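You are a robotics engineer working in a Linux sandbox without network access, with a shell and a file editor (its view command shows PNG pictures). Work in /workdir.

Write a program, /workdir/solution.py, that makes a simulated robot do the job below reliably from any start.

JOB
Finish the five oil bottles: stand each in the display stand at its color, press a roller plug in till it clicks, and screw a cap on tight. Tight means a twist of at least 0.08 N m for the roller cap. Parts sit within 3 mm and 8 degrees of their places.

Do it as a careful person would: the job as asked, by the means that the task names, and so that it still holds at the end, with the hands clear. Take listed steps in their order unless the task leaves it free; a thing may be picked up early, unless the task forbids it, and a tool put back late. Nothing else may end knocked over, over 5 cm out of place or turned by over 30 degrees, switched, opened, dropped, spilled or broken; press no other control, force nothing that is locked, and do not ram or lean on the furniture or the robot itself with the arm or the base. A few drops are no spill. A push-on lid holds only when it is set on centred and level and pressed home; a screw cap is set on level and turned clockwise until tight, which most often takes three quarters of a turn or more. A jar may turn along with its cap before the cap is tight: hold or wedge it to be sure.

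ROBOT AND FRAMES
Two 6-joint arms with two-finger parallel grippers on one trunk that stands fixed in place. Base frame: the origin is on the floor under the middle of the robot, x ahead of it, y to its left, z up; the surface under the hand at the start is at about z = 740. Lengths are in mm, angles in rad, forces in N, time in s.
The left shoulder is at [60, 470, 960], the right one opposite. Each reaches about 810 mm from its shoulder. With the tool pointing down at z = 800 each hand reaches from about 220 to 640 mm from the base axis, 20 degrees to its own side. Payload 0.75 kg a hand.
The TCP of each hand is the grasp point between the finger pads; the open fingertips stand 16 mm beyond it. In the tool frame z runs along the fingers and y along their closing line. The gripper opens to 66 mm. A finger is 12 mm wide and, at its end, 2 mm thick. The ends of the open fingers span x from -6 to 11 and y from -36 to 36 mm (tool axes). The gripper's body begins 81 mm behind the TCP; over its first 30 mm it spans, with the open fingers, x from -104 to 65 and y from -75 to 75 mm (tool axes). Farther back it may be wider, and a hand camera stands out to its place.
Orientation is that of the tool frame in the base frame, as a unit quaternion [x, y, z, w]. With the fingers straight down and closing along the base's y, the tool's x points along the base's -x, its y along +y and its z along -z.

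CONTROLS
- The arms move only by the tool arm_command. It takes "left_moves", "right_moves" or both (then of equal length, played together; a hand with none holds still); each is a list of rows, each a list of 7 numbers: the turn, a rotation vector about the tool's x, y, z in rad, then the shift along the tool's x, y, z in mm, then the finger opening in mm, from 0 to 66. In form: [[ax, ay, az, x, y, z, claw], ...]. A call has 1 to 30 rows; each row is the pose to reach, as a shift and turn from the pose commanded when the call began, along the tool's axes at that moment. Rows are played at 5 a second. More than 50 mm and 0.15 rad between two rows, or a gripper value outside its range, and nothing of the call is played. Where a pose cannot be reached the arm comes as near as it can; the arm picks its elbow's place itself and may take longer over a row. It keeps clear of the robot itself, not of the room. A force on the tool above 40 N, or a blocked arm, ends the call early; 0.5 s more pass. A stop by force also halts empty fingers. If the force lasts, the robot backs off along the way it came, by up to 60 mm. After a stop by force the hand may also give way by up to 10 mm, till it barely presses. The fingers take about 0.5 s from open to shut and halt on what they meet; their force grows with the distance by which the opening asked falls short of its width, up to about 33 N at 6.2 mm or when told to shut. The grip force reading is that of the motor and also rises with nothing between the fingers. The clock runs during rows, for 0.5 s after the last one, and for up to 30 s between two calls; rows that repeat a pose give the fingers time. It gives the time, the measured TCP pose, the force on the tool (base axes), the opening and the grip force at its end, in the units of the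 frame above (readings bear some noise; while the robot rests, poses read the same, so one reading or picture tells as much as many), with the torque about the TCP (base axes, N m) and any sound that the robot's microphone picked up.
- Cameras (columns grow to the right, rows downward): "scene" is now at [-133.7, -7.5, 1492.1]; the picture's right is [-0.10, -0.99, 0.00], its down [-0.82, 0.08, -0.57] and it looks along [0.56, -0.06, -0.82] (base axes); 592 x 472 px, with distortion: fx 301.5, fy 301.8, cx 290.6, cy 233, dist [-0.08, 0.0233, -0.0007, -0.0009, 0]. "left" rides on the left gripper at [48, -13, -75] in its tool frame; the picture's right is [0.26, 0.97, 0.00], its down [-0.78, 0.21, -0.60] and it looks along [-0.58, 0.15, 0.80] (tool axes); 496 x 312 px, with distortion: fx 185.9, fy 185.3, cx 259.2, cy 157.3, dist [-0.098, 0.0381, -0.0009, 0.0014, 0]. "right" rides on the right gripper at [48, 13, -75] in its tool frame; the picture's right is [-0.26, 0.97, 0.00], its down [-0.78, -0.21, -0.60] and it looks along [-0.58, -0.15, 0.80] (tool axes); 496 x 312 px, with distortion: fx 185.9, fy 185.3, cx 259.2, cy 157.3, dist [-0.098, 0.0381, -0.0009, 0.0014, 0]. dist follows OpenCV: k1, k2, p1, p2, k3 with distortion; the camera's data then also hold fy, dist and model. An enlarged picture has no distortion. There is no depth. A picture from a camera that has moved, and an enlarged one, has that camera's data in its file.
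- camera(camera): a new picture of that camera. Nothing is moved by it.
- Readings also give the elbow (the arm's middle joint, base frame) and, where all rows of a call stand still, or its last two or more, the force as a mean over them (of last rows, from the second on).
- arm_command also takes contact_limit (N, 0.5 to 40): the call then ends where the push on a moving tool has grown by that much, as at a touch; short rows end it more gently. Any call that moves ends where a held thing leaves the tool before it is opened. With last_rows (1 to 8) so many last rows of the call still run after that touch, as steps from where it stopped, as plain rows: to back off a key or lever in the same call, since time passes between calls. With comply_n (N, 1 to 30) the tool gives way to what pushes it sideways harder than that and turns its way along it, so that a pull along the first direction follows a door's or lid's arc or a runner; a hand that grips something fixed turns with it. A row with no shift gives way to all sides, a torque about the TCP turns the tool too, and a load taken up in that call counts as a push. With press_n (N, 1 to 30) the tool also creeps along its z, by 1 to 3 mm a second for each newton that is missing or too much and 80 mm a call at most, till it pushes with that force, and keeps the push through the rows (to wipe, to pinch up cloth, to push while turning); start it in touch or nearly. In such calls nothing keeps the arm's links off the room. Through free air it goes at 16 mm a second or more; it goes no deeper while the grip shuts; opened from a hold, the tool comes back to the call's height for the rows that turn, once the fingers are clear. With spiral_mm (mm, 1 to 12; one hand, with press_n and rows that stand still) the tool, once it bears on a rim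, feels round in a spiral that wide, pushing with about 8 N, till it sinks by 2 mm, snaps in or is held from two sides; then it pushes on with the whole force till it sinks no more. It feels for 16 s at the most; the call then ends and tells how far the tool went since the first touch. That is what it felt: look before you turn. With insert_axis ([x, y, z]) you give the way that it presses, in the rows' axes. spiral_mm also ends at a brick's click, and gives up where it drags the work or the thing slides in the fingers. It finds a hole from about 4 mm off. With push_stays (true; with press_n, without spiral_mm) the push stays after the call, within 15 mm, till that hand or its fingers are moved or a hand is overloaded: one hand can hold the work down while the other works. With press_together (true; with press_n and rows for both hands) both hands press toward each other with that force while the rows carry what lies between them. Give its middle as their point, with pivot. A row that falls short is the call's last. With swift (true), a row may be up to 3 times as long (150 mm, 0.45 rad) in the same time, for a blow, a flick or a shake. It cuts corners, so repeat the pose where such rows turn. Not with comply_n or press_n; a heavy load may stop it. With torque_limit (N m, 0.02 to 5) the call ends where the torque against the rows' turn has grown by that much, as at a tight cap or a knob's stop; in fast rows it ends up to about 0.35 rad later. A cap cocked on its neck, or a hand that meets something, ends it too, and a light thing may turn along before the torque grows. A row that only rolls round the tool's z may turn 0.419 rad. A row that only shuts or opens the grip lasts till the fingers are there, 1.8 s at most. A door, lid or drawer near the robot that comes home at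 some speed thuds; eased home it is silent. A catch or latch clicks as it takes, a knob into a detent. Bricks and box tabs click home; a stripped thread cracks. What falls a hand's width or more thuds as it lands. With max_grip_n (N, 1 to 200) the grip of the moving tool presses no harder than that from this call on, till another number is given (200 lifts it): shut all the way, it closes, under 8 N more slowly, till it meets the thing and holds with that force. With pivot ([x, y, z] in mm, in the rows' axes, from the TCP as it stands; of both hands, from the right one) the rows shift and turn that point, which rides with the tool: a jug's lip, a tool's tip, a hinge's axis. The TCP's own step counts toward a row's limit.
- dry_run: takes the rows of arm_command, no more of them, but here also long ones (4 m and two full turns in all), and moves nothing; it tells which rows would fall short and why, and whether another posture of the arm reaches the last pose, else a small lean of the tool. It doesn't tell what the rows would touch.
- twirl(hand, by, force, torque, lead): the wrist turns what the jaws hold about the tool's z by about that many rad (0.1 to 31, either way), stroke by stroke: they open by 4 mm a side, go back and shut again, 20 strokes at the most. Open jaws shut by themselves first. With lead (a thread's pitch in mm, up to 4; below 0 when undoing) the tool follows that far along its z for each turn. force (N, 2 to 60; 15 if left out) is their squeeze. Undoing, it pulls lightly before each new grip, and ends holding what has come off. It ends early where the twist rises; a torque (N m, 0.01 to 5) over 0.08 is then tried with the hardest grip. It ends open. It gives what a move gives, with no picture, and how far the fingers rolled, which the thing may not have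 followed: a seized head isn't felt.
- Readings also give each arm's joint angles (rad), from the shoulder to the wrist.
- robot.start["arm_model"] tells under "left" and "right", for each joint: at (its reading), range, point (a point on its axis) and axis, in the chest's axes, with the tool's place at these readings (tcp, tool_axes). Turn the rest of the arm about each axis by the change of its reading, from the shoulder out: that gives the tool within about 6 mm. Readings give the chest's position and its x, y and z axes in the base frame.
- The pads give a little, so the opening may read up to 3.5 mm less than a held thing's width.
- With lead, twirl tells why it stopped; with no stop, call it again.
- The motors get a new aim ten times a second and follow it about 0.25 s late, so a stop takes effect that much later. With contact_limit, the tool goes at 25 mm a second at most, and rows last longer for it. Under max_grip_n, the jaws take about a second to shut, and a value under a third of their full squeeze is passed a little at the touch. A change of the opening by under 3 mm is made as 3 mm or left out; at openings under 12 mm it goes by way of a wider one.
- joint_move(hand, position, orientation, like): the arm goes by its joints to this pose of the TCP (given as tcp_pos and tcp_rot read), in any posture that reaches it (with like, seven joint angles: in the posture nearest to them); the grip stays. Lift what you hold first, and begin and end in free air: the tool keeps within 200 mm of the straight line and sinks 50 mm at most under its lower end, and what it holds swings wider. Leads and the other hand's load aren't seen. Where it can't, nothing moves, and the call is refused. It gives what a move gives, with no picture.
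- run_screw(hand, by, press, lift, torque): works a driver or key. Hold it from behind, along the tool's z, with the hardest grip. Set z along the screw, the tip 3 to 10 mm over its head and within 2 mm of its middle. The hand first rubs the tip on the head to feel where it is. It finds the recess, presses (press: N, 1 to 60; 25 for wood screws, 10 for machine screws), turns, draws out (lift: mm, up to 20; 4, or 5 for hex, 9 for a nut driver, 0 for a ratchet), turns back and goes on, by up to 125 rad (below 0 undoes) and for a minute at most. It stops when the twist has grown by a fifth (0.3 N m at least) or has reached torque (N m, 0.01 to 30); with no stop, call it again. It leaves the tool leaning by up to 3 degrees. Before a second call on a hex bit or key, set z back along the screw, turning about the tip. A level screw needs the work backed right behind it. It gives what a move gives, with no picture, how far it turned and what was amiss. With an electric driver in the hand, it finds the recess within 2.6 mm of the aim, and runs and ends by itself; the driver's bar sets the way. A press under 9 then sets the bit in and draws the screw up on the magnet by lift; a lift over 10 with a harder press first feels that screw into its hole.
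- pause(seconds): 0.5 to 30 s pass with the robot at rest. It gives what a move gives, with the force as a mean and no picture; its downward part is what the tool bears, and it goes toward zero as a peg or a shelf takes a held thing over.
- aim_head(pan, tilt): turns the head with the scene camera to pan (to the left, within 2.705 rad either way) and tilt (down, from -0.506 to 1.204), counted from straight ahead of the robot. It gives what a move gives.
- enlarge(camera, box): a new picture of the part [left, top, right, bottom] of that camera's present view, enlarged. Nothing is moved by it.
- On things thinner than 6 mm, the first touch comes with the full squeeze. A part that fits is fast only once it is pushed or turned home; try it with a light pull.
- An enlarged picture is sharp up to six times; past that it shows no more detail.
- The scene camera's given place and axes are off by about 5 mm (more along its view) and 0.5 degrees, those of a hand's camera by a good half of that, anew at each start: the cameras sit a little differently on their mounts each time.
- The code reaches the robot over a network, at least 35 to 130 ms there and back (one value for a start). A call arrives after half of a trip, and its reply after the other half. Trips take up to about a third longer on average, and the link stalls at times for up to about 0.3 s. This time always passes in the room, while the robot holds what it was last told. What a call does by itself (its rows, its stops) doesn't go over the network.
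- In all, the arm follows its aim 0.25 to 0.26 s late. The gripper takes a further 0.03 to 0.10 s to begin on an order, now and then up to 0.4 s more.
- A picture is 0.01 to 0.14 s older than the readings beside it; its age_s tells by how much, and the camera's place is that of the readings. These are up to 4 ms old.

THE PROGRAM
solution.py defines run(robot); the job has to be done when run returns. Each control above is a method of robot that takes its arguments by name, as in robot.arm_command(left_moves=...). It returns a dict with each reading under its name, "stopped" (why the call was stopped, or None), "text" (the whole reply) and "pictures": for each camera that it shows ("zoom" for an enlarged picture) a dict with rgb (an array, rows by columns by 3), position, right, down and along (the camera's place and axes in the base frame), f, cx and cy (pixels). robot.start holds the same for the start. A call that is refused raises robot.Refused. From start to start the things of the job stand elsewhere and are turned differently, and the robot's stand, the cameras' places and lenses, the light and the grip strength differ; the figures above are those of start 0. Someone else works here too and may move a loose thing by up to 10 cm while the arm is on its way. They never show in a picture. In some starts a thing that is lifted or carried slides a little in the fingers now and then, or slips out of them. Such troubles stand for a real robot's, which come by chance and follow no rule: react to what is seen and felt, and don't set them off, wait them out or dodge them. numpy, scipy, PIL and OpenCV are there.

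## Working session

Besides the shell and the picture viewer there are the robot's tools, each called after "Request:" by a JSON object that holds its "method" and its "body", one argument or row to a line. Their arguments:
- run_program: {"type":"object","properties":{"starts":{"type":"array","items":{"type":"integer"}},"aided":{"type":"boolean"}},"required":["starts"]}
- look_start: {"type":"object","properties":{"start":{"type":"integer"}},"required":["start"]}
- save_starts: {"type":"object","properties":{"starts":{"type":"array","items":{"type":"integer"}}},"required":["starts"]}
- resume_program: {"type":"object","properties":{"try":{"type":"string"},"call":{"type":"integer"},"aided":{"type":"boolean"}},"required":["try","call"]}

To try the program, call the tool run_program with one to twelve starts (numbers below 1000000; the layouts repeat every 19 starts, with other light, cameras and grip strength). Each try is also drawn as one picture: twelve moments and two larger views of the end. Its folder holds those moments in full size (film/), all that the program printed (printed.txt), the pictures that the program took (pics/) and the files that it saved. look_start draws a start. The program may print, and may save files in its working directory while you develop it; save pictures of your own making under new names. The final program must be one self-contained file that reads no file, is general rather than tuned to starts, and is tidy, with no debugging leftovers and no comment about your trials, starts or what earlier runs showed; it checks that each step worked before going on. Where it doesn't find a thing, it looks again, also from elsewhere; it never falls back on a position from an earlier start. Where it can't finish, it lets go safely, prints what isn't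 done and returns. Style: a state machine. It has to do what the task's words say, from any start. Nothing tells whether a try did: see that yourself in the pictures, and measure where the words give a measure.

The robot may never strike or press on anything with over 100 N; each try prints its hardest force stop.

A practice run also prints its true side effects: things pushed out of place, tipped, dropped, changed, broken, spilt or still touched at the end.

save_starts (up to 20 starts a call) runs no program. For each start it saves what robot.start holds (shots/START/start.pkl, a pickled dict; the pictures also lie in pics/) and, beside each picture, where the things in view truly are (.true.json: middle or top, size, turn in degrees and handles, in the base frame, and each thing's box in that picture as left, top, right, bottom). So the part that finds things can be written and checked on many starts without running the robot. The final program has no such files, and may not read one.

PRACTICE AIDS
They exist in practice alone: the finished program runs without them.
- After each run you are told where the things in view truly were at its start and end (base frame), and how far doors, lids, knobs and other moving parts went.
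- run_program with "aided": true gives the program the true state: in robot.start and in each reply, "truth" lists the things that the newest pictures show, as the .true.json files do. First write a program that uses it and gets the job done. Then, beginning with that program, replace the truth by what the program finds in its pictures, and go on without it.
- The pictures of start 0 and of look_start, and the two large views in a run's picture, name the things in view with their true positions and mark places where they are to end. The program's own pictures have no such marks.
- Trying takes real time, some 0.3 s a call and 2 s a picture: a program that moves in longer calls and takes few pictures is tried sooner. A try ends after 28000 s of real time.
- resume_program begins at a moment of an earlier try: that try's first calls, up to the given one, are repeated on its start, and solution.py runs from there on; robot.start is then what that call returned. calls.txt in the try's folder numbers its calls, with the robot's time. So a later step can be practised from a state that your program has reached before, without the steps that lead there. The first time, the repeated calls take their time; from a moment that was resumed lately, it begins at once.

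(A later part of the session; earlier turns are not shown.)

```bash
cd /workdir && ls && wc -l src/*.py && cat build.sh && cat src/48_world.py
```

```text
__pycache__
build.sh
build_exp.sh
dev
dump.py
mont.py
old
pics
runs
shots
show.sh
solution.py
src
start0
tp.sh
  111 src/10_base.py
   67 src/20_kin.py
  130 src/30_view.py
  160 src/40_board.py
  135 src/45_things.py
  180 src/47_find.py
  131 src/48_world.py
  315 src/50_arm.py
  129 src/60_plan.py
  359 src/70_job.py
 1717 total
#!/bin/bash
# build.sh [final | "python line appended to the traced build"]
cd /workdir
if [ "$1" = final ]; then cat src/*.py > solution.py; else cat src/*.py dev/trace.py > solution.py; echo "$1" >> solution.py; fi
python3 -m py_compile solution.py && wc -l solution.py


# ------------------------------------------------------------ what is known

EMPTY, STANDING, PLUG_SET, PLUG_HOME, CAP_SET, TIGHT = range(6)
NEEDS = (BOTTLE, PLUG, PLUG, CAP, CAP, None)
LEFT_TO_DO = ("has no bottle", "has no plug", "has its plug not pressed home", "has no cap", "has its cap not tight")


class Place:
    """A hole of the stand and how far its bottle has got."""

    def __init__(self, index, colour):
        self.index, self.colour = index, colour
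        self.stage = EMPTY
        self.bottle = None
        self.gap = 0.0
        self.tries = dict.fromkeys(PARTS, 0)


class World:
    """The bench, the loose things on it and the places in the stand."""

    CONVINCING = {BOTTLE: 0.53, PLUG: 0.5, CAP: 0.62}

    def __init__(self, bench, colours):
        self.bench = bench
        self.places = [Place(index, colour) for index, colour in enumerate(colours)]
        self.loose, self.doubts = [], []

    def placed(self):
        return [place.bottle for place in self.places if place.bottle]

    def suited(self, place):
        """The loose things that could be this place's next part."""
        return [thing for thing in self.loose if thing.shape is NEEDS[place.stage] and thing.place in (None, place.index)]

    def seated(self, place, part):
        return Thing(part, pose(None, self.bench.holes()[place.index] + part.seat * UP))

    def clearance(self, points, apart=None):
        """Distance from points to the nearest obstacle, save the table and what stands where the thing apart is."""
        things = [thing for thing in self.loose + self.placed() if not apart or thing.distance(apart.at(2)) > 0]
        solids = self.bench.blocks() + self.bench.surroundings() + tuple((np.eye(4), thing) for thing in things)
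        flat, out = points.reshape(-1, 3), np.full(points.shape[:-1], 60.0)
        if len(flat):
            middle = flat.mean(0)
            extent = norm(flat - middle, axis=1).max()
            for frame, solid in solids:
                if solid.distance(apply(inv(frame), middle)) < extent + 10:
                    out = np.minimum(out, solid.distance(apply(inv(frame), points)))
        return out

    def observe(self, view, near):
        """Bring the loose things up to date with a picture."""
        finder = Finder(view, self.bench, near)

        def plain(thing):
            return finder.exposed(thing) > 0.75 and view.scale(thing.centre) > 1.2

        for bottle in self.placed():
            finder.explain(bottle)
        seen = []
        for part in (BOTTLE, CAP, PLUG):
            for thing in sorted(self.candidates(finder, part), key=lambda found: -found.score):
                old = next((old for old in self.loose if old.shape is part and old not in seen
                            and thing.distance(old.centre) < 2), None)
                if thing.score + 0.05 * bool(old) > self.CONVINCING[part] and finder.exposed(thing) > 0.45:
                    if plain(thing) or not old or thing.score > old.score:
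                        self.record(view, thing, old)
                    seen.append(old or thing)
                    finder.explain(thing)
        self.loose = seen + [old for old in self.loose if not plain(old) and all(thing.distance(old.centre) > 2 for thing in seen)]

    def candidates(self, finder, part):
        kinds = [(place.index, place.colour) for place in self.places if place.stage == EMPTY] if part is BOTTLE else [(None, None)]
        for index, colour in kinds:
            for thing in finder.find(part, colour, [old for old in self.loose if old.shape is part and old.place == index]):
                if thing.score > self.CONVINCING[part] - 0.08:
                    thing.place, thing.score = index, (thing.score + self.measure(finder.view, thing)) / 2
                    yield thing

    def record(self, view, thing, old):
        """Merge a sighting with what was known of the same thing."""
        if thing.shape is CAP:
            thing.heading = cap_heading(view, self.bench, thing)
            thing.heading += 0.8 * old.heading * round(old.axis @ thing.axis) if old else 0
            if thing.heading < 0:
                thing.frame, thing.heading = thing.frame @ pose(turn(0, np.pi), CAP.length * UP), -thing.heading
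        if old:
            vars(old).update(vars(thing))

    def doubt(self, thing):
        """Forget a thing that was not as it seemed, and trust what is seen there less from now on."""
        self.loose = [other for other in self.loose if other is not thing]
        self.doubts.append(thing.centre)

    def distrust(self, thing):
        return sum(thing.distance(spot) < 5 for spot in self.doubts) + penalty(thing.score - self.CONVINCING[thing.shape], 0.05, 0)

    def measure(self, view, thing):
        """Fit a loose thing's pose closely; the share of its outline that was found."""
        spread = (0.5, 0.5, 2, 2, 0.7, 0.01) if thing.upright else (4, 2.5, 0.7, 2, 2, 0.01)
        thing.frame, fit = refine(view, self.bench, thing.shape, thing.frame, spread, 2.5)
        return fit.share

    def examine(self, view, place):
        """Find out from a picture what stands in a place."""
        hole = self.bench.holes()[place.index]
        spokes = turn(2, bearing(view.pose[:3, 3] - hole) + np.linspace(-1.1, 1.1, 12))[..., 0]

        def colours(radius, low, high):
            points = hole + radius * spokes + np.linspace(low, high, 9)[:, None, None] * UP
            return cv2.split(cv2.cvtColor(view.sample(view.project(points)).clip(0, 255) / 255, cv2.COLOR_RGB2HSV))

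        hue, saturation, _ = colours(9, 28, 49)
        if np.mean((hue_gap(hue, place.colour[0]) < 22) & (saturation > 0.6 * place.colour[1])) < 0.45:
            place.bottle, place.stage = None, EMPTY
            return
        white = np.percentile(view.image.max(2), 90) / 255
        crown, collar = np.median(colours(-7, 84, 88)[2]) / white, np.median(colours(5, 76, 79)[2]) / white
        shape, gaps = (CAPPED, (0, 2, 4, 6)) if crown < 0.5 else (PLUGGED, (0, 2.5, 5)) if collar > 0.55 else (BOTTLE, (0,))
        trials = [(gap, *refine(view, self.bench, shape, pose(None, hole), (1.5, 1.5, 1.5, 1.5, 1, 1.5), 2, gap)) for gap in gaps]
        gap, frame, fit = max(trials, key=lambda trial: trial[2].share)
        place.bottle, place.gap = Thing(shape, frame), gap + fit.values[5]
        if shape is BOTTLE:
            place.stage = STANDING
        elif shape is PLUGGED:
            place.stage = PLUG_HOME if place.gap < 1.2 else PLUG_SET
        elif place.stage != TIGHT or place.gap > 1.5:
            place.stage = CAP_SET
```

```bash
cd /workdir && cat src/70_job.py
```

```text
# ------------------------------------------------------- the state machine

class Job:
    """Each state is a method that does one step, checks it and returns the next state."""

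    TRIES = 14              # moves for one part of one place
    SETBACKS = 60
    PRESSES = (3, 6, 9, 12, 15, 18, 21)
    PITCH = 3.0
    WEDGE_STROKES = 3

    def __init__(self, robot):
        self.robot, self.head = robot, Head(robot)
        self.arms = [Arm(robot, "left"), Arm(robot, "right")]
        self.world = self.bench = self.planner = self.move = self.place = self.goal = self.way = None
        self.searches = self.setbacks = self.reviews = 0

    def run(self):
        state = self.prepare
        while state:
            try:
                state = state()
            except (Trouble, self.robot.Refused) as trouble:
                print(f"{state.__name__}: {trouble}")
                self.setbacks += 1
                state = self.recover if self.world and self.setbacks < self.SETBACKS else self.finish

    # ---- getting to know the bench

    def prepare(self):
        for arm in self.arms:
            arm.anchor()
            arm.park()
        self.bench = self.head.find_bench()
        if not self.bench:
            raise Trouble("the board with the stand is not to be seen")
        self.world = World(self.bench, patch_colours(self.head.picture(self.bench.holes()[2], 280), self.bench))
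        self.planner = Planner(self.world, self.arms)
        return self.calibrate

    def calibrate(self):
        """Let each hand see the board from several postures."""
        for arm in self.arms:
            self.use(arm)
            side = arm.kin.sense
            for x, y, z, heading, lean, roll in CALIBRATION_POSES:
                rotation = facing(side * heading * DEG, lean * DEG) @ turn(2, side * roll * DEG)
                arm.travel(arm.reachable(self.bench.board @ pose(rotation, [x, side * y, z])), 40)
                arm.locate(self.bench)
        return self.survey

    def survey(self):
        """Look over the whole table with the head's camera."""
        self.use(None)
        for spot in apply(self.bench.board, grid((-130, 90), (345, 115, -115, -345), [10])):
            self.world.observe(self.head.picture(spot, 290), spot)
        return self.choose

    def search(self):
        """Look with the hands, first where the head cannot see."""
        side = 1 if NEEDS[self.place.stage] is BOTTLE else -1
        for spot in apply(self.bench.board, grid((-150, -10, 130), side * np.array([210, 350, 70, -70, -210, -350]), [0])):
            arm = self.use(min(self.arms, key=lambda arm: norm(spot - arm.kin.shoulder)))
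            stand_off = [max(spot[0], ROBOT_PLATE.high[0] + 70), spot[1] - 50 * arm.kin.sense, 0]
            arm.travel(arm.reachable(pose(facing(arm.kin.sense * np.pi / 2, 0), stand_off)), WIDE_OPEN)
            self.look(spot)
            if self.world.suited(self.place):
                break
        return self.choose

    # ---- fetching a part

    def choose(self):
        """Decide what comes next: all bottles, then all plugs, then all caps."""
        places = [place for place in self.world.places if place.stage < TIGHT and place.tries[NEEDS[place.stage]] < self.TRIES]
        if not places:
            return self.review
        part = NEEDS[min(place.stage for place in places)]
        places = sorted((place for place in places if NEEDS[place.stage] is part), key=self.planner.remoteness, reverse=True)
        self.place = places[0]
        if self.place.stage in (PLUG_SET, CAP_SET):
            self.place.tries[part] += 1
            return self.press_home if part is PLUG else self.screw
        pairs = [(thing, place) for place in places[:5 if part is BOTTLE else 1] for thing in self.world.suited(place)]
        self.move = self.planner.move(pairs, self.arm) if pairs else None
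        if self.move and self.move.cost < TOO_COSTLY:
            self.place, self.searches = self.move.place, 0
            self.place.tries[part] += 1
            return self.approach
        self.searches += 1
        if self.searches > 2:
            print(f"no {part.name} within reach is left for place {self.place.index + 1}")
            self.place.tries[part], self.searches = self.TRIES, 0
            return self.choose
        return self.survey if self.searches == 1 else self.search

    def approach(self):
        """Look at the part from close above: it may have been moved."""
        thing, arm = self.move.thing, self.use(self.move.take.arm)
        above = arm.raised(self.move.take.frame)
        back = above[:3, 2] / above[2, 2] * (above - self.move.take.frame)[2, 3] * [1, 1, 0]
        arm.travel(arm.reachable(shifted(above, back / max(norm(back) / 90, 1))), WIDE_OPEN)
        self.look(thing.centre)
        if thing not in self.world.loose:
            self.world.observe(arm.picture(thing.centre, 260), thing.centre)
            return self.choose
        for end in (1, -1):
            if thing.shape is CAP and thing.heading < 0.25:
                aside = thing.centre + 70 * end * thing.axis * np.sign(thing.axis @ (arm.kin.shoulder - thing.centre))
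                arm.travel(arm.reachable(pose(facing(bearing(end * (thing.centre - aside)), 0), aside)))
                self.look(thing.centre)
        if thing not in self.world.suited(self.place):
            return self.choose
        self.move = self.planner.move([(thing, self.place)], arm)
        return self.grasp if self.move.take.arm is arm and self.move.cost < TOO_COSTLY else self.choose

    def grasp(self):
        arm, thing, (_, _, frame, opening) = self.arm, self.move.thing, self.move.take
        grip = inv(thing.frame) @ frame
        arm.travel(shifted(frame, 42 * UP), opening + 6)
        arm.locate(self.bench)
        if self.world.measure(arm.picture(thing.centre, thing.shape.length + 35), thing) < 0.42:
            self.world.doubt(thing)
            return self.approach
        frame = thing.frame @ grip
        arm.line(shifted(frame, 14 * UP), 50, opening)
        arm.settle(shifted(frame, 14 * UP), 1.5)
        arm.line(frame, 25)
        arm.settle(frame, 1.0, 2)
        arm.play([], 0)
        if not thing.shape.width - 3.5 < arm.opening < opening - 1.5:
            self.world.doubt(thing)
            raise Trouble(f"the fingers missed the {thing.shape.name}")
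        self.world.loose.remove(thing)
        arm.load = Thing(thing.shape, between_pads(inv(arm.tool) @ thing.frame))
        arm.rise()
        return self.carry

    def carry(self):
        """See how the part sits in the fingers and bring it over its goal."""
        arm, part = self.arm, self.arm.load.shape
        self.goal = self.move.shelf or self.world.seated(self.place, part)
        self.check_load(measure=self.goal.upright)
        self.goal, self.way = self.planner.put(arm, [self.goal])
        if self.way.cost > TOO_COSTLY:
            raise Trouble(f"the {part.name} sits badly in the fingers")
        if self.move.shelf:
            return self.put_down
        arm.travel(shifted(self.way.frame, (part.rim - part.seat + 12) * UP))
        return self.insert

    def put_down(self):
        arm, thing = self.arm, self.move.thing
        arm.travel(shifted(self.way.frame, 12 * UP))
        self.check_load(measure=False)
        arm.line(shifted(self.way.frame, -0.5 * UP), 20)
        self.release()
        thing.frame = self.goal.frame
        self.world.loose.append(thing)
        return self.choose if self.move.shelf else self.check

    def insert(self):
        """Line the part up with its seat by sight and lower it; where it lands on the rim, try a little aside."""
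        arm, part = self.arm, self.arm.load.shape
        depth = part.rim - part.seat
        for aside in INSERT_OFFSETS:
            self.check_load(measure=True)
            frame = self.fitted(self.seat() + turn(2, bearing(arm.tool[:3, 2])) @ aside)
            over, entered = shifted(frame, (depth + 5) * UP), shifted(frame, (depth - 8) * (part is BOTTLE) * UP)
            arm.line(over, 20)
            arm.settle(over, 0.6, 4)
            if (arm.tool - over)[2, 3] > 6:
                break
            arm.line(entered, 15)
            if (arm.tool - entered)[2, 3] < 5.5 and (part is not PLUG or arm.press(self.PRESSES)):
                if part is BOTTLE:
                    arm.line(shifted(arm.tool, (frame - arm.tool)[2, 3] * UP), 20)
                self.release()
                return self.check
            arm.line(shifted(over, 7 * UP), 30)
        raise Trouble(f"the {part.name} would not go in")

    # ---- finishing a part

    def check(self):
        self.inspect(self.place)
        return self.choose

    def press_home(self):
        """Grip a plug that stands loose in its neck and press again."""
        self.way, _ = self.planner.sweep(self.topmost(PLUG), [0], self.arm)
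        self.come_to(self.way)
        self.arm.play([], 0)
        self.arm.press(self.PRESSES + (24, 27))
        self.release()
        return self.check

    def screw(self):
        """Run the cap down its thread stroke by stroke, pressing so that the bottle stays still."""
        if self.place.gap < 0.9:
            return self.tighten
        cap = self.topmost(CAP)
        self.way, angle = self.planner.sweep(cap, range(3, 23), self.arm)
        self.come_to(self.way)
        arc = self.arc(cap, angle)
        for stroke in range(int(np.ceil(self.place.gap / self.PITCH * 2 * np.pi / angle))):
            self.stroke(arc, arc, -6 * UP, first=not stroke)
        self.release()
        return self.check

    def tighten(self):
        """Cant the bottle so that it wedges in its hole, and turn the cap until the fingers slide on it."""
        cap = self.topmost(CAP)
        self.way, angle = self.planner.sweep(cap, range(3, 6), self.arm)
        self.come_to(self.way)
        arc = self.arc(cap, angle)
        aside = arc[len(arc) // 2][:3, 1] * self.arm.kin.sense
        hinge, foot = np.cross(UP, aside) * DEG, self.place.bottle.at(BOTTLE.rim / 2)
        cants = [about(foot, tilt(6 * share * hinge)) @ about(cap.at(25), tilt(4 * share * hinge)) for share in np.linspace(0, 1, 5)]
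        path = [cant @ arc[0] for cant in cants] + [cants[-1] @ frame for frame in arc] + [cant @ arc[-1] for cant in cants[::-1]]
        for stroke in range(self.WEDGE_STROKES):
            self.stroke(arc, path, -11 * UP + 2 * aside, first=not stroke)
        self.release()
        self.place.stage = TIGHT
        return self.check

    # ---- ending

    def review(self):
        """Look at every place once more."""
        before = [place.stage for place in self.world.places]
        for place in self.world.places:
            self.inspect(place)
        self.reviews += 1
        return self.finish if before == [place.stage for place in self.world.places] or self.reviews > 2 else self.choose

    def recover(self):
        """Get the hand free, putting down what it still holds, and look again."""
        arm = self.arm
        if arm.load and arm.claw == 0 and arm.opening > 5:
            arm.rise()
            self.goal, self.way = self.planner.put(arm, self.planner.shelves(arm.load.shape))
            return self.put_down
        arm.load = None
        arm.rise(min(max(arm.claw, arm.opening + 8), WIDE_OPEN))
        if self.place:
            self.inspect(self.place)
        return self.survey

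    def finish(self):
        for arm in self.arms:
            try:
                arm.park()
            except (Trouble, self.robot.Refused) as trouble:
                print(f"finish: {trouble}")
        left = [f"place {place.index + 1} {LEFT_TO_DO[place.stage]}" for place in self.world.places
                if place.stage < TIGHT] if self.world else ["nothing was begun"]
        print("Not done: " + "; ".join(left) if left else "All five bottles stand at their colours, plugged and capped.")

    # ---- steps that the states share

    def use(self, arm):
        """Only one arm at a time is over the table."""
        for other in self.arms:
            if other is not arm:
                other.park()
        self.arm = arm or self.arm
        return arm

    def look(self, spot):
        self.arm.locate(self.bench)
        self.world.observe(self.arm.picture(spot, 170), spot)

    def inspect(self, place):
        """Look at a place from the front and note how far it has got."""
        hole = self.bench.holes()[place.index]
        arm = self.use(min(self.arms, key=lambda arm: norm(hole - arm.kin.shoulder) - 200 * (arm is self.arm)))
        heading = np.clip(bearing(hole - arm.kin.shoulder), -25 * DEG, 25 * DEG)
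        arm.travel(arm.reachable(pose(facing(heading, 30 * DEG), hole - 40 * turn(2, heading)[:, 0])), WIDE_OPEN)
        arm.locate(self.bench)
        self.world.examine(arm.picture(hole + 52 * UP, 85), place)

    def check_load(self, measure):
        arm, load = self.arm, self.arm.load
        if arm.opening < load.shape.width - 4.5:
            raise Trouble(f"the {load.shape.name} slipped out of the fingers")
        if measure:
            view = arm.picture(apply(arm.tool, load.centre), load.shape.length + 14)
            frame, fit = refine(view, self.bench, load.shape, arm.tool @ load.frame, (0.7, 1 + load.shape.length / 25, 1.5, 0.6, 1.5, 0.01), 3)
            if fit.share < 0.4:
                raise Trouble(f"the {load.shape.name} does not sit in the fingers as expected")
            load.frame = inv(arm.tool) @ frame

    def seat(self):
        """Where the held part's lower end belongs, as this hand sees it."""
        arm, bottle, part = self.arm, self.place.bottle, self.arm.load.shape
        arm.locate(self.bench)
        if part is BOTTLE:
            return self.bench.holes()[self.place.index]
        view = arm.picture_past_load(bottle.at(part.rim - 14), 50)
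        frame, fit = refine(view, self.bench, bottle.shape, bottle.frame, (0.5, 0.5, 1.2, 1.2, 0.6, 0.01), 2.5)
        if fit.share < 0.3:
            raise Trouble("the bottle is not where it was")
        bottle.frame = frame
        return bottle.at(part.seat)

    def fitted(self, seat):
        """The tool pose nearest to the present one in which the held part stands upright on a point."""
        held = self.arm.tool @ self.arm.load.frame
        return shifted(about(held[:3, 3], tilt(np.cross(held[:3, 2], UP))) @ self.arm.tool, seat - held[:3, 3])

    def release(self):
        self.arm.load = None
        self.arm.rise(self.way.opening)

    def topmost(self, part):
        """The plug or cap on the present place's bottle, half way to its home."""
        bottle = self.place.bottle
        return Thing(part, pose(None, bottle.at(bottle.shape.length - part.length + self.place.gap / 2)))

    def come_to(self, way):
        if way.cost > TOO_COSTLY:
            raise Trouble("no hand can get at the bottle")
        arm = self.use(way.arm)
        arm.travel(shifted(way.frame, 25 * UP), way.opening)
        arm.locate(self.bench)
        arm.line(way.frame, 30)

    def arc(self, thing, angle):
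        """Tool poses that go clockwise round a thing."""
        return [about(thing.centre, turn(2, -step)) @ self.way.frame for step in np.linspace(0, angle, int(angle / 0.12) + 3)]

    def stroke(self, arc, path, force, first):
        if not first:
            self.arm.follow(arc[::-1], self.way.opening)
        self.arm.settle(arc[0], 1.2, 2)
        self.arm.twist(path, force)
        if self.arm.opening < CAP.width - 4.5:
            raise Trouble("the fingers lost the cap")


CALIBRATION_POSES = ((-70, -120, 180, 0, 0, 0), (-70, -120, 150, 0, 0, 70), (-60, -100, 150, 0, 0, -70), (-80, -60, 150, 20, 20, 0),
                     (-90, -60, 150, 70, 25, 0), (-100, -200, 140, 60, 15, 0), (-60, -40, 130, 40, 35, 0))
INSERT_OFFSETS = np.array([(0, 0, 0), (0, 0, 0), (1.3, 0, 0), (-1.3, 0, 0), (0, 1.3, 0), (0, -1.3, 0), (2.5, 0, 0), (-2.5, 0, 0)])


def between_pads(frame):
    """A thing's pose in the tool frame once the pads have shut on its sides and centred it."""
    if abs(frame[1, 2]) > 0.3:
        return frame
    axis, across = unit(frame[:3, 2] * [1, 0, 1]), np.array([0.0, 1.0, 0.0])
    return pose(np.c_[np.cross(across, axis), across, axis], frame[:3, 3] * [1, 0, 1])


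def run(robot):
    Job(robot).run()
```

```bash
cd /workdir && cat src/50_arm.py src/60_plan.py
```

```text
# ----------------------------------------------------------- head and arms

SAFE_HEIGHT = 862.0
WIDE_OPEN = 66.0
# The hand in the tool frame: height, back, front and thickness of a finger, and boxes round the rest.
FINGER_SECTIONS = np.array([(16.0, -3, 8, 2), (10, -5, 10, 4.2), (4, -7, 12.5, 6.3), (-4, -9.5, 15.5, 9.2),
                            (-14, -13, 19, 13), (-26, -17, 24, 17), (-40, -21, 29, 22), (-62, -29, 27, 27)])
FINGER = np.concatenate([grid(np.linspace(back, front, 4), (0, thick), [z]) for z, back, front, thick in FINGER_SECTIONS])
FINGERTIP = np.array([2.5, 0, 16])
HAND = np.concatenate([Box(low, high).points(step) for low, high, step in (
    ((-32, -75, -105), (20, 75, -80), 26), ((-112, -25, -142), (-55, 25, -97), 46), ((41, -25, -97), (65, 25, -73), 26),
    ((-35, -33, -150), (33, 33, -140), 70), ((-45, -45, -245), (45, 45, -160), 90))])


def finger_points(opening):
    return (FINGER + [0, opening / 2, 0]) * np.array([[[1, 1, 1]], [[1, -1, 1]]])


class Trouble(Exception):
    """A step did not work; the state machine decides how to go on."""


class Camera:
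    def __init__(self, robot, name):
        self.robot, self.name = robot, name
        self.latest = self.whole()

    def whole(self):
        self.latest = View(self.robot.camera(camera=self.name)["pictures"][self.name])
        return self.latest

    def enlarged(self, point, span):
        """A picture that is span mm high at a point of the camera's frame."""
        size = self.latest.size
        half = size / 2 * np.clip(span * self.latest.focal[1] / max(point[2], 20) / size[1], 1 / 6, 0.99)
        middle = np.clip(self.latest.lens(point), half, size - half)
        box = np.round(np.r_[middle - half, middle + half]).tolist()
        return View(self.robot.enlarge(camera=self.name, box=box)["pictures"]["zoom"])


class Head:
    """The scene camera, with its error measured against the board."""

    SPREAD = np.diag([0.01] * 3 + [5.0] * 3) ** 2
    GAZES = (None, (0, 0.95), (-0.5, 0.95), (0.5, 0.95), (0, 0.7))

    def __init__(self, robot):
        self.robot, self.camera = robot, Camera(robot, "scene")
        self.error = np.eye(4)

    def find_bench(self):
        for gaze in self.GAZES:
            if gaze:
                self.robot.aim_head(pan=gaze[0], tilt=gaze[1])
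            view = self.camera.whole()
            bench = Bench.find(view)
            if bench:
                fit = bench.fit(view, view.pose, self.SPREAD, (4, 3, 2, 2))
                self.error = to_pose(fit.values)
                return bench
        return None

    def picture(self, point, span):
        view = self.camera.enlarged(apply(inv(self.camera.latest.given @ self.error), point), span)
        view.pose = view.given @ self.error
        return view


class Calibration:
    """Where a hand truly is, learnt from its camera's views of the board.

    The unknowns are six joint offsets, the camera's seat on the hand, the shoulder's
    place and how far each joint bends under weight. What the newest view leaves over
    is put down to play in the joints and holds until the arm next travels.
    """

    SPREAD = np.r_[np.array([1.5, 1.5, 1.5, 3, 3, 3]) * DEG, [0.3 * DEG] * 3, [2.0] * 3, [8.0] * 3,
                   np.array([0.01, 0.08, 0.25, 0.5, 0.5, 0.01]) * DEG]
    PLAY = np.array([0.08, 0.05, 0.07, 0.25, 0.15, 0.2]) * DEG
    STEPS = SPREAD * 1e-3

    def __init__(self, kinematics, mount):
        self.kin, self.nominal_mount = kinematics, mount
        self.values, self.spread = np.zeros(len(self.SPREAD)), np.diag(self.SPREAD ** 2)
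        self.play = np.zeros(6)
        self.sightings = []

    def mount(self, values=None):
        return self.nominal_mount @ to_pose((self.values if values is None else values)[6:12])

    def tool(self, q, values=None, play=None):
        values = self.values if values is None else values
        play = self.play if play is None else play
        return shifted(self.kin.forward(q + values[:6] + values[15:] * self.kin.weight(q) + play), values[12:15])

    def joints(self, frame):
        """The joint readings at which the tool truly has this pose."""
        rough, _ = self.postures(frame)
        return rough - self.values[15:] * self.kin.weight(rough) - self.play

    def postures(self, frames):
        """Rough joint readings for many poses, and the reach left over."""
        q, reach = self.kin.solve(shifted(frames, -self.values[12:15]))
        return q - self.values[:6], reach

    def linearise(self, q, camera):
        def miss(x):
            return to_twist(inv(camera) @ self.tool(q, x[6:], x[:6]) @ self.mount(x[6:]))

        error, slope = jacobian(miss, np.r_[np.zeros(6), self.values], np.r_[[1e-5] * 6, self.STEPS])
        return error, slope[:, 6:], slope[:, :6] * self.PLAY

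    def camera_spread(self, q):
        _, slope, play = self.linearise(q, self.tool(q) @ self.mount())
        return slope @ self.spread @ slope.T + play @ play.T + np.diag([0.001 ** 2] * 3 + [0.2 ** 2] * 3)

    def learn(self, q, camera, information):
        noise = inv(information + np.diag([1.0] * 3 + [1e-4] * 3)) + np.diag([0.0007 ** 2] * 3 + [0.12 ** 2] * 3)
        self.sightings.append({"q": q, "camera": camera, "noise": noise})
        for _ in range(4):
            normal, pull = np.diag(self.SPREAD ** -2.0), self.values / self.SPREAD ** 2
            for seen in self.sightings:
                if "at" not in seen or abs(self.values - seen["at"])[:6].max() > 0.2 * DEG:
                    seen["at"], seen["model"] = self.values, self.linearise(seen["q"], seen["camera"])
                error, slope, play = seen["model"]
                error = error + slope @ (self.values - seen["at"])
                weight = inv(seen["noise"] + play @ play.T)
                trust = 1 / (1 + error @ weight @ error / 20) if "used" in seen else 1.0
                seen["used"] = True
                normal, pull = normal + trust * slope.T @ weight @ slope, pull + trust * slope.T @ weight @ error
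            self.values, self.spread = self.values - np.linalg.solve(normal, pull), inv(normal)
        error, _, play = self.linearise(q, camera)
        self.play = -self.PLAY * (play.T @ np.linalg.solve(noise + play @ play.T, error))


class Arm:
    """One arm, moved by true poses, with its joints' friction and softness allowed for."""

    # A joint rests anywhere between a low and a high lag behind its command (rad, and rad for each N m of weight).
    LOW_LAG = np.array([[-2.5, -3.4, 2.2, -2.8, -2.5, -3.0], [0, 1.15, -1.36, 11, 7, 0]]) / 1000
    HIGH_LAG = np.array([[2.5, 10.8, 3.4, 2.8, 3.0, 3.0], [0, 4.21, 3.16, 11, 7, 0]]) / 1000
    SAG = np.array([0, 2.55, 1.2, 11, 7, 0]) / 1000
    STIFFNESS = np.array([170.0, 200, 400, 75, 140, 20])

    def __init__(self, robot, side):
        self.robot, self.side, self.camera = robot, side, Camera(robot, side)
        self.kin = Kinematics(robot.start["arm_model"][side], robot.start["chest position"])
        self.read(robot.start)
        self.commanded, self.claw = self.reading, float(np.clip(self.opening, 0, WIDE_OPEN))
        self.cal = Calibration(self.kin, inv(self.reading) @ self.camera.latest.given)
        self.load = None        # the held thing, with its frame in the tool frame
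        self.parked = False

    def read(self, reply):
        side = self.side
        self.reply = reply
        self.reading = pose(Rotation.from_quat(reply[side + "_tcp_rot"]).as_matrix(), reply[side + "_tcp_pos"])
        self.q = self.polish(np.delete(reply[side + "_joint angles"], 2), self.reading)
        self.opening = reply[side + "_opening"]

    def polish(self, q, reading):
        """Joint angles near q that agree with the finer pose reading."""
        frame, points, axes = self.kin.chain(q)
        slope = np.c_[axes * 100, np.cross(axes, frame[:3, 3] - points)].T
        error = np.r_[100 * to_twist(reading @ inv(frame))[:3], reading[:3, 3] - frame[:3, 3]]
        return q + np.linalg.solve(slope.T @ slope + 900 * np.eye(6), slope.T @ error)

    @property
    def tool(self):
        return self.cal.tool(self.q)

    def rest(self, q):
        """The command under which the joints stay at q."""
        return q - self.SAG * self.kin.weight(q)

    def lead(self, q, heading):
        """The command that draws each joint to q from the side given by its heading (-1 to 1)."""
        heading, rest = np.clip(heading, -1, 1), self.rest(q)
        fixed, weighted = np.where(heading > 0, self.LOW_LAG, self.HIGH_LAG)
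        return rest + abs(heading) * (q - fixed - weighted * self.kin.weight(q) - rest)

    def push(self, q, force, heading=0.0):
        """The command under which the tool, at q, pushes with a force."""
        torque = self.kin.levers(q + self.cal.values[:6], self.cal.tool(q)[:3, 3]) @ force
        return self.lead(q, heading + torque) + torque / self.STIFFNESS

    def play(self, aims, claw=None):
        """Set the fingers, then play joint commands as rows."""
        path = [self.commanded] * (1 if claw in (None, self.claw) else 4)
        self.claw = self.claw if claw is None else float(claw)
        self.parked = False
        for aim in aims:
            path.extend(stages(path[-1], self.kin.forward(aim), 45, 0.145))
        for first in range(1, len(path), 30):
            frames = path[first:first + 30]
            rows = [[*to_twist(inv(self.commanded) @ frame).tolist(), self.claw] for frame in frames]
            self.note(self.robot.arm_command(**{self.side + "_moves": rows}), frames[-1])

    def note(self, reply, commanded):
        self.read(reply)
        self.commanded = self.reading if reply["stopped"] else commanded
        if reply["stopped"]:
            raise Trouble(f"the {self.side} arm {reply['stopped']}")

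    def follow(self, frames, claw=None):
        """Lead the tool through poses, each joint ahead by its friction."""
        path = [self.q] + [self.cal.joints(frame) for frame in frames]
        aims, heading = [], np.zeros(6)
        for before, q in zip(path, path[1:]):
            heading = np.clip(heading + (q - before) / 0.0004, -1, 1)
            aims.append(self.lead(q, heading))
        self.play(aims + aims[-1:] * 2, claw)

    def line(self, frame, speed, claw=None):
        """Go straight to a pose, at a speed in mm a second."""
        self.follow(stages(self.tool, frame, 0.2 * speed, 0.08), claw)

    def settle(self, frame, within, tries=3):
        for _ in range(tries):
            if norm((self.tool - frame)[:3, 3] * [1, 1, 0.3]) < within:
                return
            goal = self.cal.joints(frame)
            self.play([self.lead(goal, (goal - self.q) / 0.0008)] * 3)

    def raised(self, frame):
        """The pose lifted until the hand and its load clear all that stands on the table."""
        points = [HAND, *finger_points(WIDE_OPEN)] + ([apply(self.load.frame, self.load.shape.skin)] if self.load else [])
        return shifted(frame, UP * max(SAFE_HEIGHT - apply(frame, np.concatenate(points))[:, 2].min(), 0))

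    def reachable(self, frame):
        """The raised pose, drawn toward the shoulder until it is within easy reach."""
        frame = self.raised(frame)
        while self.cal.postures(frame)[1] < 25:
            frame = shifted(frame, 5 * unit((self.kin.shoulder - frame[:3, 3]) * [1, 1, 0]))
        return frame

    def rise(self, claw=None):
        self.line(self.raised(self.tool), 60, claw)

    def travel(self, frame, claw=None):
        """Go up, across by the joints and straight down to a pose."""
        if self.raised(self.tool)[2, 3] > self.tool[2, 3] + 5:
            self.rise()
        self.cal.play = np.zeros(6)
        above = self.raised(frame)
        change = self.cal.joints(above) - self.q
        count = int(norm(change * [1.8, 1.6, 1.4, 1, 1, 1]) / 0.12) + 1
        across = [self.raised(self.cal.tool(self.q + change * (k + 1) / count)) for k in range(count)]
        self.follow(across + [above] + stages(above, frame, 14, 0.1), claw)

    def anchor(self):
        """Rows count from the commanded pose, which no reading tells: command a known one where the arm is."""
        aim = self.rest(self.q)
        frame = self.kin.forward(aim)
        self.note(self.robot.joint_move(hand=self.side, position=frame[:3, 3].tolist(), like=np.insert(aim, 2, 0).tolist(),
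                                        orientation=Rotation.from_matrix(frame[:3, :3]).as_quat().tolist()), frame)

    def park(self):
        if not self.parked:
            self.travel(pose(facing(0, 0), [300, -520 * self.kin.sense, 1000]))
            self.parked = True

    def relax(self):
        self.play([self.rest(self.q)] * 2)

    def press(self, forces):
        """Push straight down, harder each time, until it clicks."""
        start, frame, trim = self.q, self.tool, np.zeros(6)
        clicked = False
        for force in forces:
            self.play([self.push(start, -force * UP) + trim] * 4)
            clicked = "snap" in self.reply["text"]
            if clicked or frame[2, 3] - self.tool[2, 3] > 9:
                break
            trim += 0.7 * (self.cal.joints(shifted(frame, (self.tool - frame)[2, 3] * UP)) - self.q)
        self.relax()
        return clicked

    def twist(self, frames, force):
        """Lead the tool through poses while it pushes with a force."""
        path = np.array([self.cal.joints(frame) for frame in frames])
        aims = [self.push(q, force, step / 0.002) for q, step in zip(path, np.gradient(path, axis=0))]
        self.play(aims[:1] + aims + aims[-1:] + [self.rest(path[-1])] * 2, claw=0)

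    def picture(self, point=None, span=None):
        """A picture from this hand's camera, whole or enlarged about a point, with the best known pose."""
        camera = self.tool @ self.cal.mount()
        view = self.camera.whole() if point is None else self.camera.enlarged(apply(inv(camera), point), span)
        self.q = self.polish(self.q, view.given @ inv(self.cal.nominal_mount))
        view.pose = self.tool @ self.cal.mount()
        for finger in finger_points(self.opening):
            view.hide(apply(self.tool, finger), 0.012 * view.focal[0])
        return view

    def picture_past_load(self, point=None, span=None):
        view = self.picture(point, span)
        if self.load:
            view.hide(apply(self.tool @ self.load.frame, self.load.shape.skin), 0.008 * view.focal[0])
        return view

    def locate(self, bench):
        """Measure the hand's pose against the board, and the stand's against both."""
        view = self.picture_past_load()
        spread = self.cal.camera_spread(self.q)
        unsure = np.sqrt(np.trace(spread[:3, :3]))
        guesses = bench.guesses(view, min(3 * unsure, 11 * DEG), 60) if unsure > 0.7 * DEG else [view.pose]
        guess, fit = max(((guess, bench.fit(view, guess, 4 * spread)) for guess in guesses), key=lambda pair: pair[1].matches)
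        if fit.matches < 60 or fit.share < 0.5:
            return False
        self.cal.learn(self.q, guess @ to_pose(fit.values), bench.camera_information(fit))
        if unsure < 0.7 * DEG:
            bench.stand = bench.moved_stand(bench.fit(view, self.tool @ self.cal.mount(), 1e-4 * spread).values)
        return True


# ---------------------------------------------------------------- planning

SPIN_STEP = 10 * DEG
SPINS = np.array([pose(rotation) for rotation in turn(2, np.arange(36) * SPIN_STEP)])
LEANS = np.array([0, 12, 24, 32, 40, 46, 51, 56, 61, 66]) * DEG
OTHER_LEANS = np.array([78, 90, 105, 120, 130, -50, -62, -76, -90]) * DEG
GAPS, GAP_COSTS = np.array([7.0, 4.5, 3.0, 1.7]), np.array([0.0, 0.04, 0.2, 0.7])
TOO_COSTLY = 15.0

Way = namedtuple("Way", "cost arm frame opening")
Move = namedtuple("Move", "cost thing place take shelf")


def side_grip(part, lean):
    """The tool's pose in a part's frame: leaning from its axis, with the camera toward its lower end."""
    height = part.hold + part.bite * abs(np.cos(lean)) + 5.5 * abs(np.sin(lean))
    return pose(facing(0, lean), height * UP) @ pose(None, part.bite * UP - FINGERTIP)


def all_grips(part):
    """Grips and their costs. Those in which a part can be fitted come first; the rest only serve to lay it elsewhere."""
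    grips = [(side_grip(part, lean), 0.0) for lean in np.r_[LEANS, OTHER_LEANS]]
    if part is not BOTTLE:
        grips += [(pose(facing(0, np.pi / 2) @ turn(2, skew), part.mark * UP) @ pose(None, [aside, 0, part.bite] - FINGERTIP),
                   0.1 + 0.8 * abs(np.sin(skew)) + 0.1 * abs(aside))
                  for skew, aside in grid(np.arange(0, 360, 30) * DEG, (-3.5, 0, 3.5))]
    return map(np.array, zip(*grips))


class Ways:
    """What it costs each arm to be at a thing, for each grip and each turn about the thing's axis."""

    def __init__(self, world, arms, thing, grips, lift=True):
        self.arms = arms
        self.frames = thing.frame @ SPINS @ grips[:, None]
        self.cost = np.full((len(arms),) + self.frames.shape[:2], np.inf)
        self.spans = np.zeros(self.frames.shape[:2] + (2,))
        usable = (abs(self.frames[..., 2, 1]) < 0.45) & (self.frames[..., 2, 2] < -0.3)
        rise = (SAFE_HEIGHT - apply(thing.frame, thing.shape.skin)[:, 2].min()) * UP
        for cost, arm in zip(self.cost, arms):
            cost[usable] = np.max([arm.kin.strain(*arm.cal.postures(shifted(self.frames[usable], shift)))
                                   for shift in (0, rise * lift)], 0)
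        usable = self.cost.min(0) < TOO_COSTLY
        frames = self.frames[usable]

        def crowding(points, easy, hard, pardon):
            points = points @ np.swapaxes(frames[:, :3, :3], 1, 2) + frames[:, None, :3, 3]
            free = np.minimum(world.clearance(points, thing), points[..., 2] - world.bench.floor(points) + pardon)
            return penalty(free.min(-1), easy, hard)

        across = frames[:, :3, 1] @ apply(thing.frame, thing.shape.skin).T + inv(frames)[:, 1, 3:]
        spans = np.array([across.max(1), -across.min(1)])
        fingers = np.array([crowding((FINGER + (span + GAPS[:, None])[..., None, None] * [0, 1, 0]) * [1, side, 1], 4, 1, 3.5)
                            for span, side in zip(spans, (1, -1))]) + GAP_COSTS[:, None]
        if thing.upright:
            fingers[:] = fingers.mean(0)
        self.spans[usable] = (spans + GAPS[fingers.argmin(1)]).T
        self.cost[:, usable] += (fingers.min(1).sum(0) + crowding(HAND, 16, 7, 0)
                                 + 4 * frames[:, 2, 1] ** 2 + 0.25 * (1 + frames[:, 2, 2]))

    def best(self, arm=0, grip=0):
        spin = self.cost[arm, grip].argmin()
        frame, (first, second) = self.frames[grip, spin], self.spans[grip, spin]
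        return Way(self.cost[arm, grip, spin], self.arms[arm], frame @ pose(None, [0, (first - second) / 2, 0]), first + second)


class Planner:
    def __init__(self, world, arms):
        self.world, self.arms = world, arms

    def remoteness(self, place):
        """Far holes are served first, since a hand must lean over the nearer ones to reach them."""
        return min(norm(self.world.bench.holes()[place.index] - arm.kin.shoulder) for arm in self.arms)

    def change(self, preferred):
        """The cost of changing arms."""
        return np.array([[0.15 * (arm is not preferred)] for arm in self.arms])

    def shelves(self, part):
        """Poses on free spots of the board in which a part can be put down for a new grip."""
        spots = apply(self.world.bench.board, grid(np.arange(-100, 101, 20), np.arange(-280, 281, 20), [0]))
        crowding = penalty(self.world.clearance(spots + 8 * UP), 60, 30)
        left, right = (((norm(spots - arm.kin.shoulder, axis=1) - 500) / 200) ** 2 for arm in self.arms)
        for index in {np.argmin(crowding + stretch) for stretch in (left, right, np.maximum(left, right))}:
            if part is not PLUG:
                yield Thing(part, pose(None, spots[index]))
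            for yaw in np.arange(0, 360, 30) * DEG:
                yield Thing(part, lying(part, spots[index] + part.width / 2 * UP, yaw))

    def move(self, pairs, preferred):
        """The cheapest move for one of the (thing, place) pairs: to its place, or to a shelf on the way."""
        part = pairs[0][0].shape
        grips, risks = all_grips(part)
        fitting = np.r_[penalty(LEANS, 34 * DEG, 14 * DEG) + penalty(LEANS, 52 * DEG, 68 * DEG),
                        np.full(len(grips) - len(LEANS), np.inf)]

        def ways(thing):
            return Ways(self.world, self.arms, thing, grips)

        takes = {thing: ways(thing) for thing, _ in pairs}
        fits = {place: ways(self.world.seated(place, part)).cost.min(2) + fitting for place in {place for _, place in pairs}}

        def option(thing, place, shelf, onward):
            cost = takes[thing].cost.min(2) + risks + onward + self.change(preferred)
            take = takes[thing].best(*np.unravel_index(cost.argmin(), cost.shape))
            return Move(cost.min() + self.world.distrust(thing), thing, place, take, shelf)

        moves = [option(thing, place, None, fits[place]) for thing, place in pairs]
        if min(move.cost for move in moves) > 1.2:
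            for shelf in self.shelves(part):
                there = ways(shelf).cost.min(2)
                moves += [option(thing, place, shelf, there + 1 + (there + fits[place]).min()) for thing, place in pairs]
        return min(moves, key=lambda move: move.cost - self.remoteness(move.place) / 50)

    def put(self, arm, goals):
        """The best of some goals for what an arm holds, and the way to be there."""
        grip = inv(arm.load.frame)[None]
        return min(((goal, Ways(self.world, [arm], goal, grip).best()) for goal in goals), key=lambda pair: pair[1].cost)

    def sweep(self, thing, steps, preferred):
        """The way to grip a seated thing that lets the hand go clockwise round it, and by what angle."""
        ways = Ways(self.world, self.arms, thing, np.array([side_grip(thing.shape, lean) for lean in LEANS]), lift=False)
        worst = np.maximum.accumulate([np.roll(ways.cost, k, 2) for k in range(max(steps) + 1)])
        cost = np.array([worst[count] + self.change(preferred)[..., None] + 6 / (count + 1) for count in steps])
        index, arm, grip, spin = np.unravel_index(cost.argmin(), cost.shape)
        opening = ways.spans[grip, spin - np.arange(steps[index] + 1)].sum(1).min()
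        return Way(cost.min(), self.arms[arm], ways.frames[grip, spin], opening), steps[index] * SPIN_STEP
```

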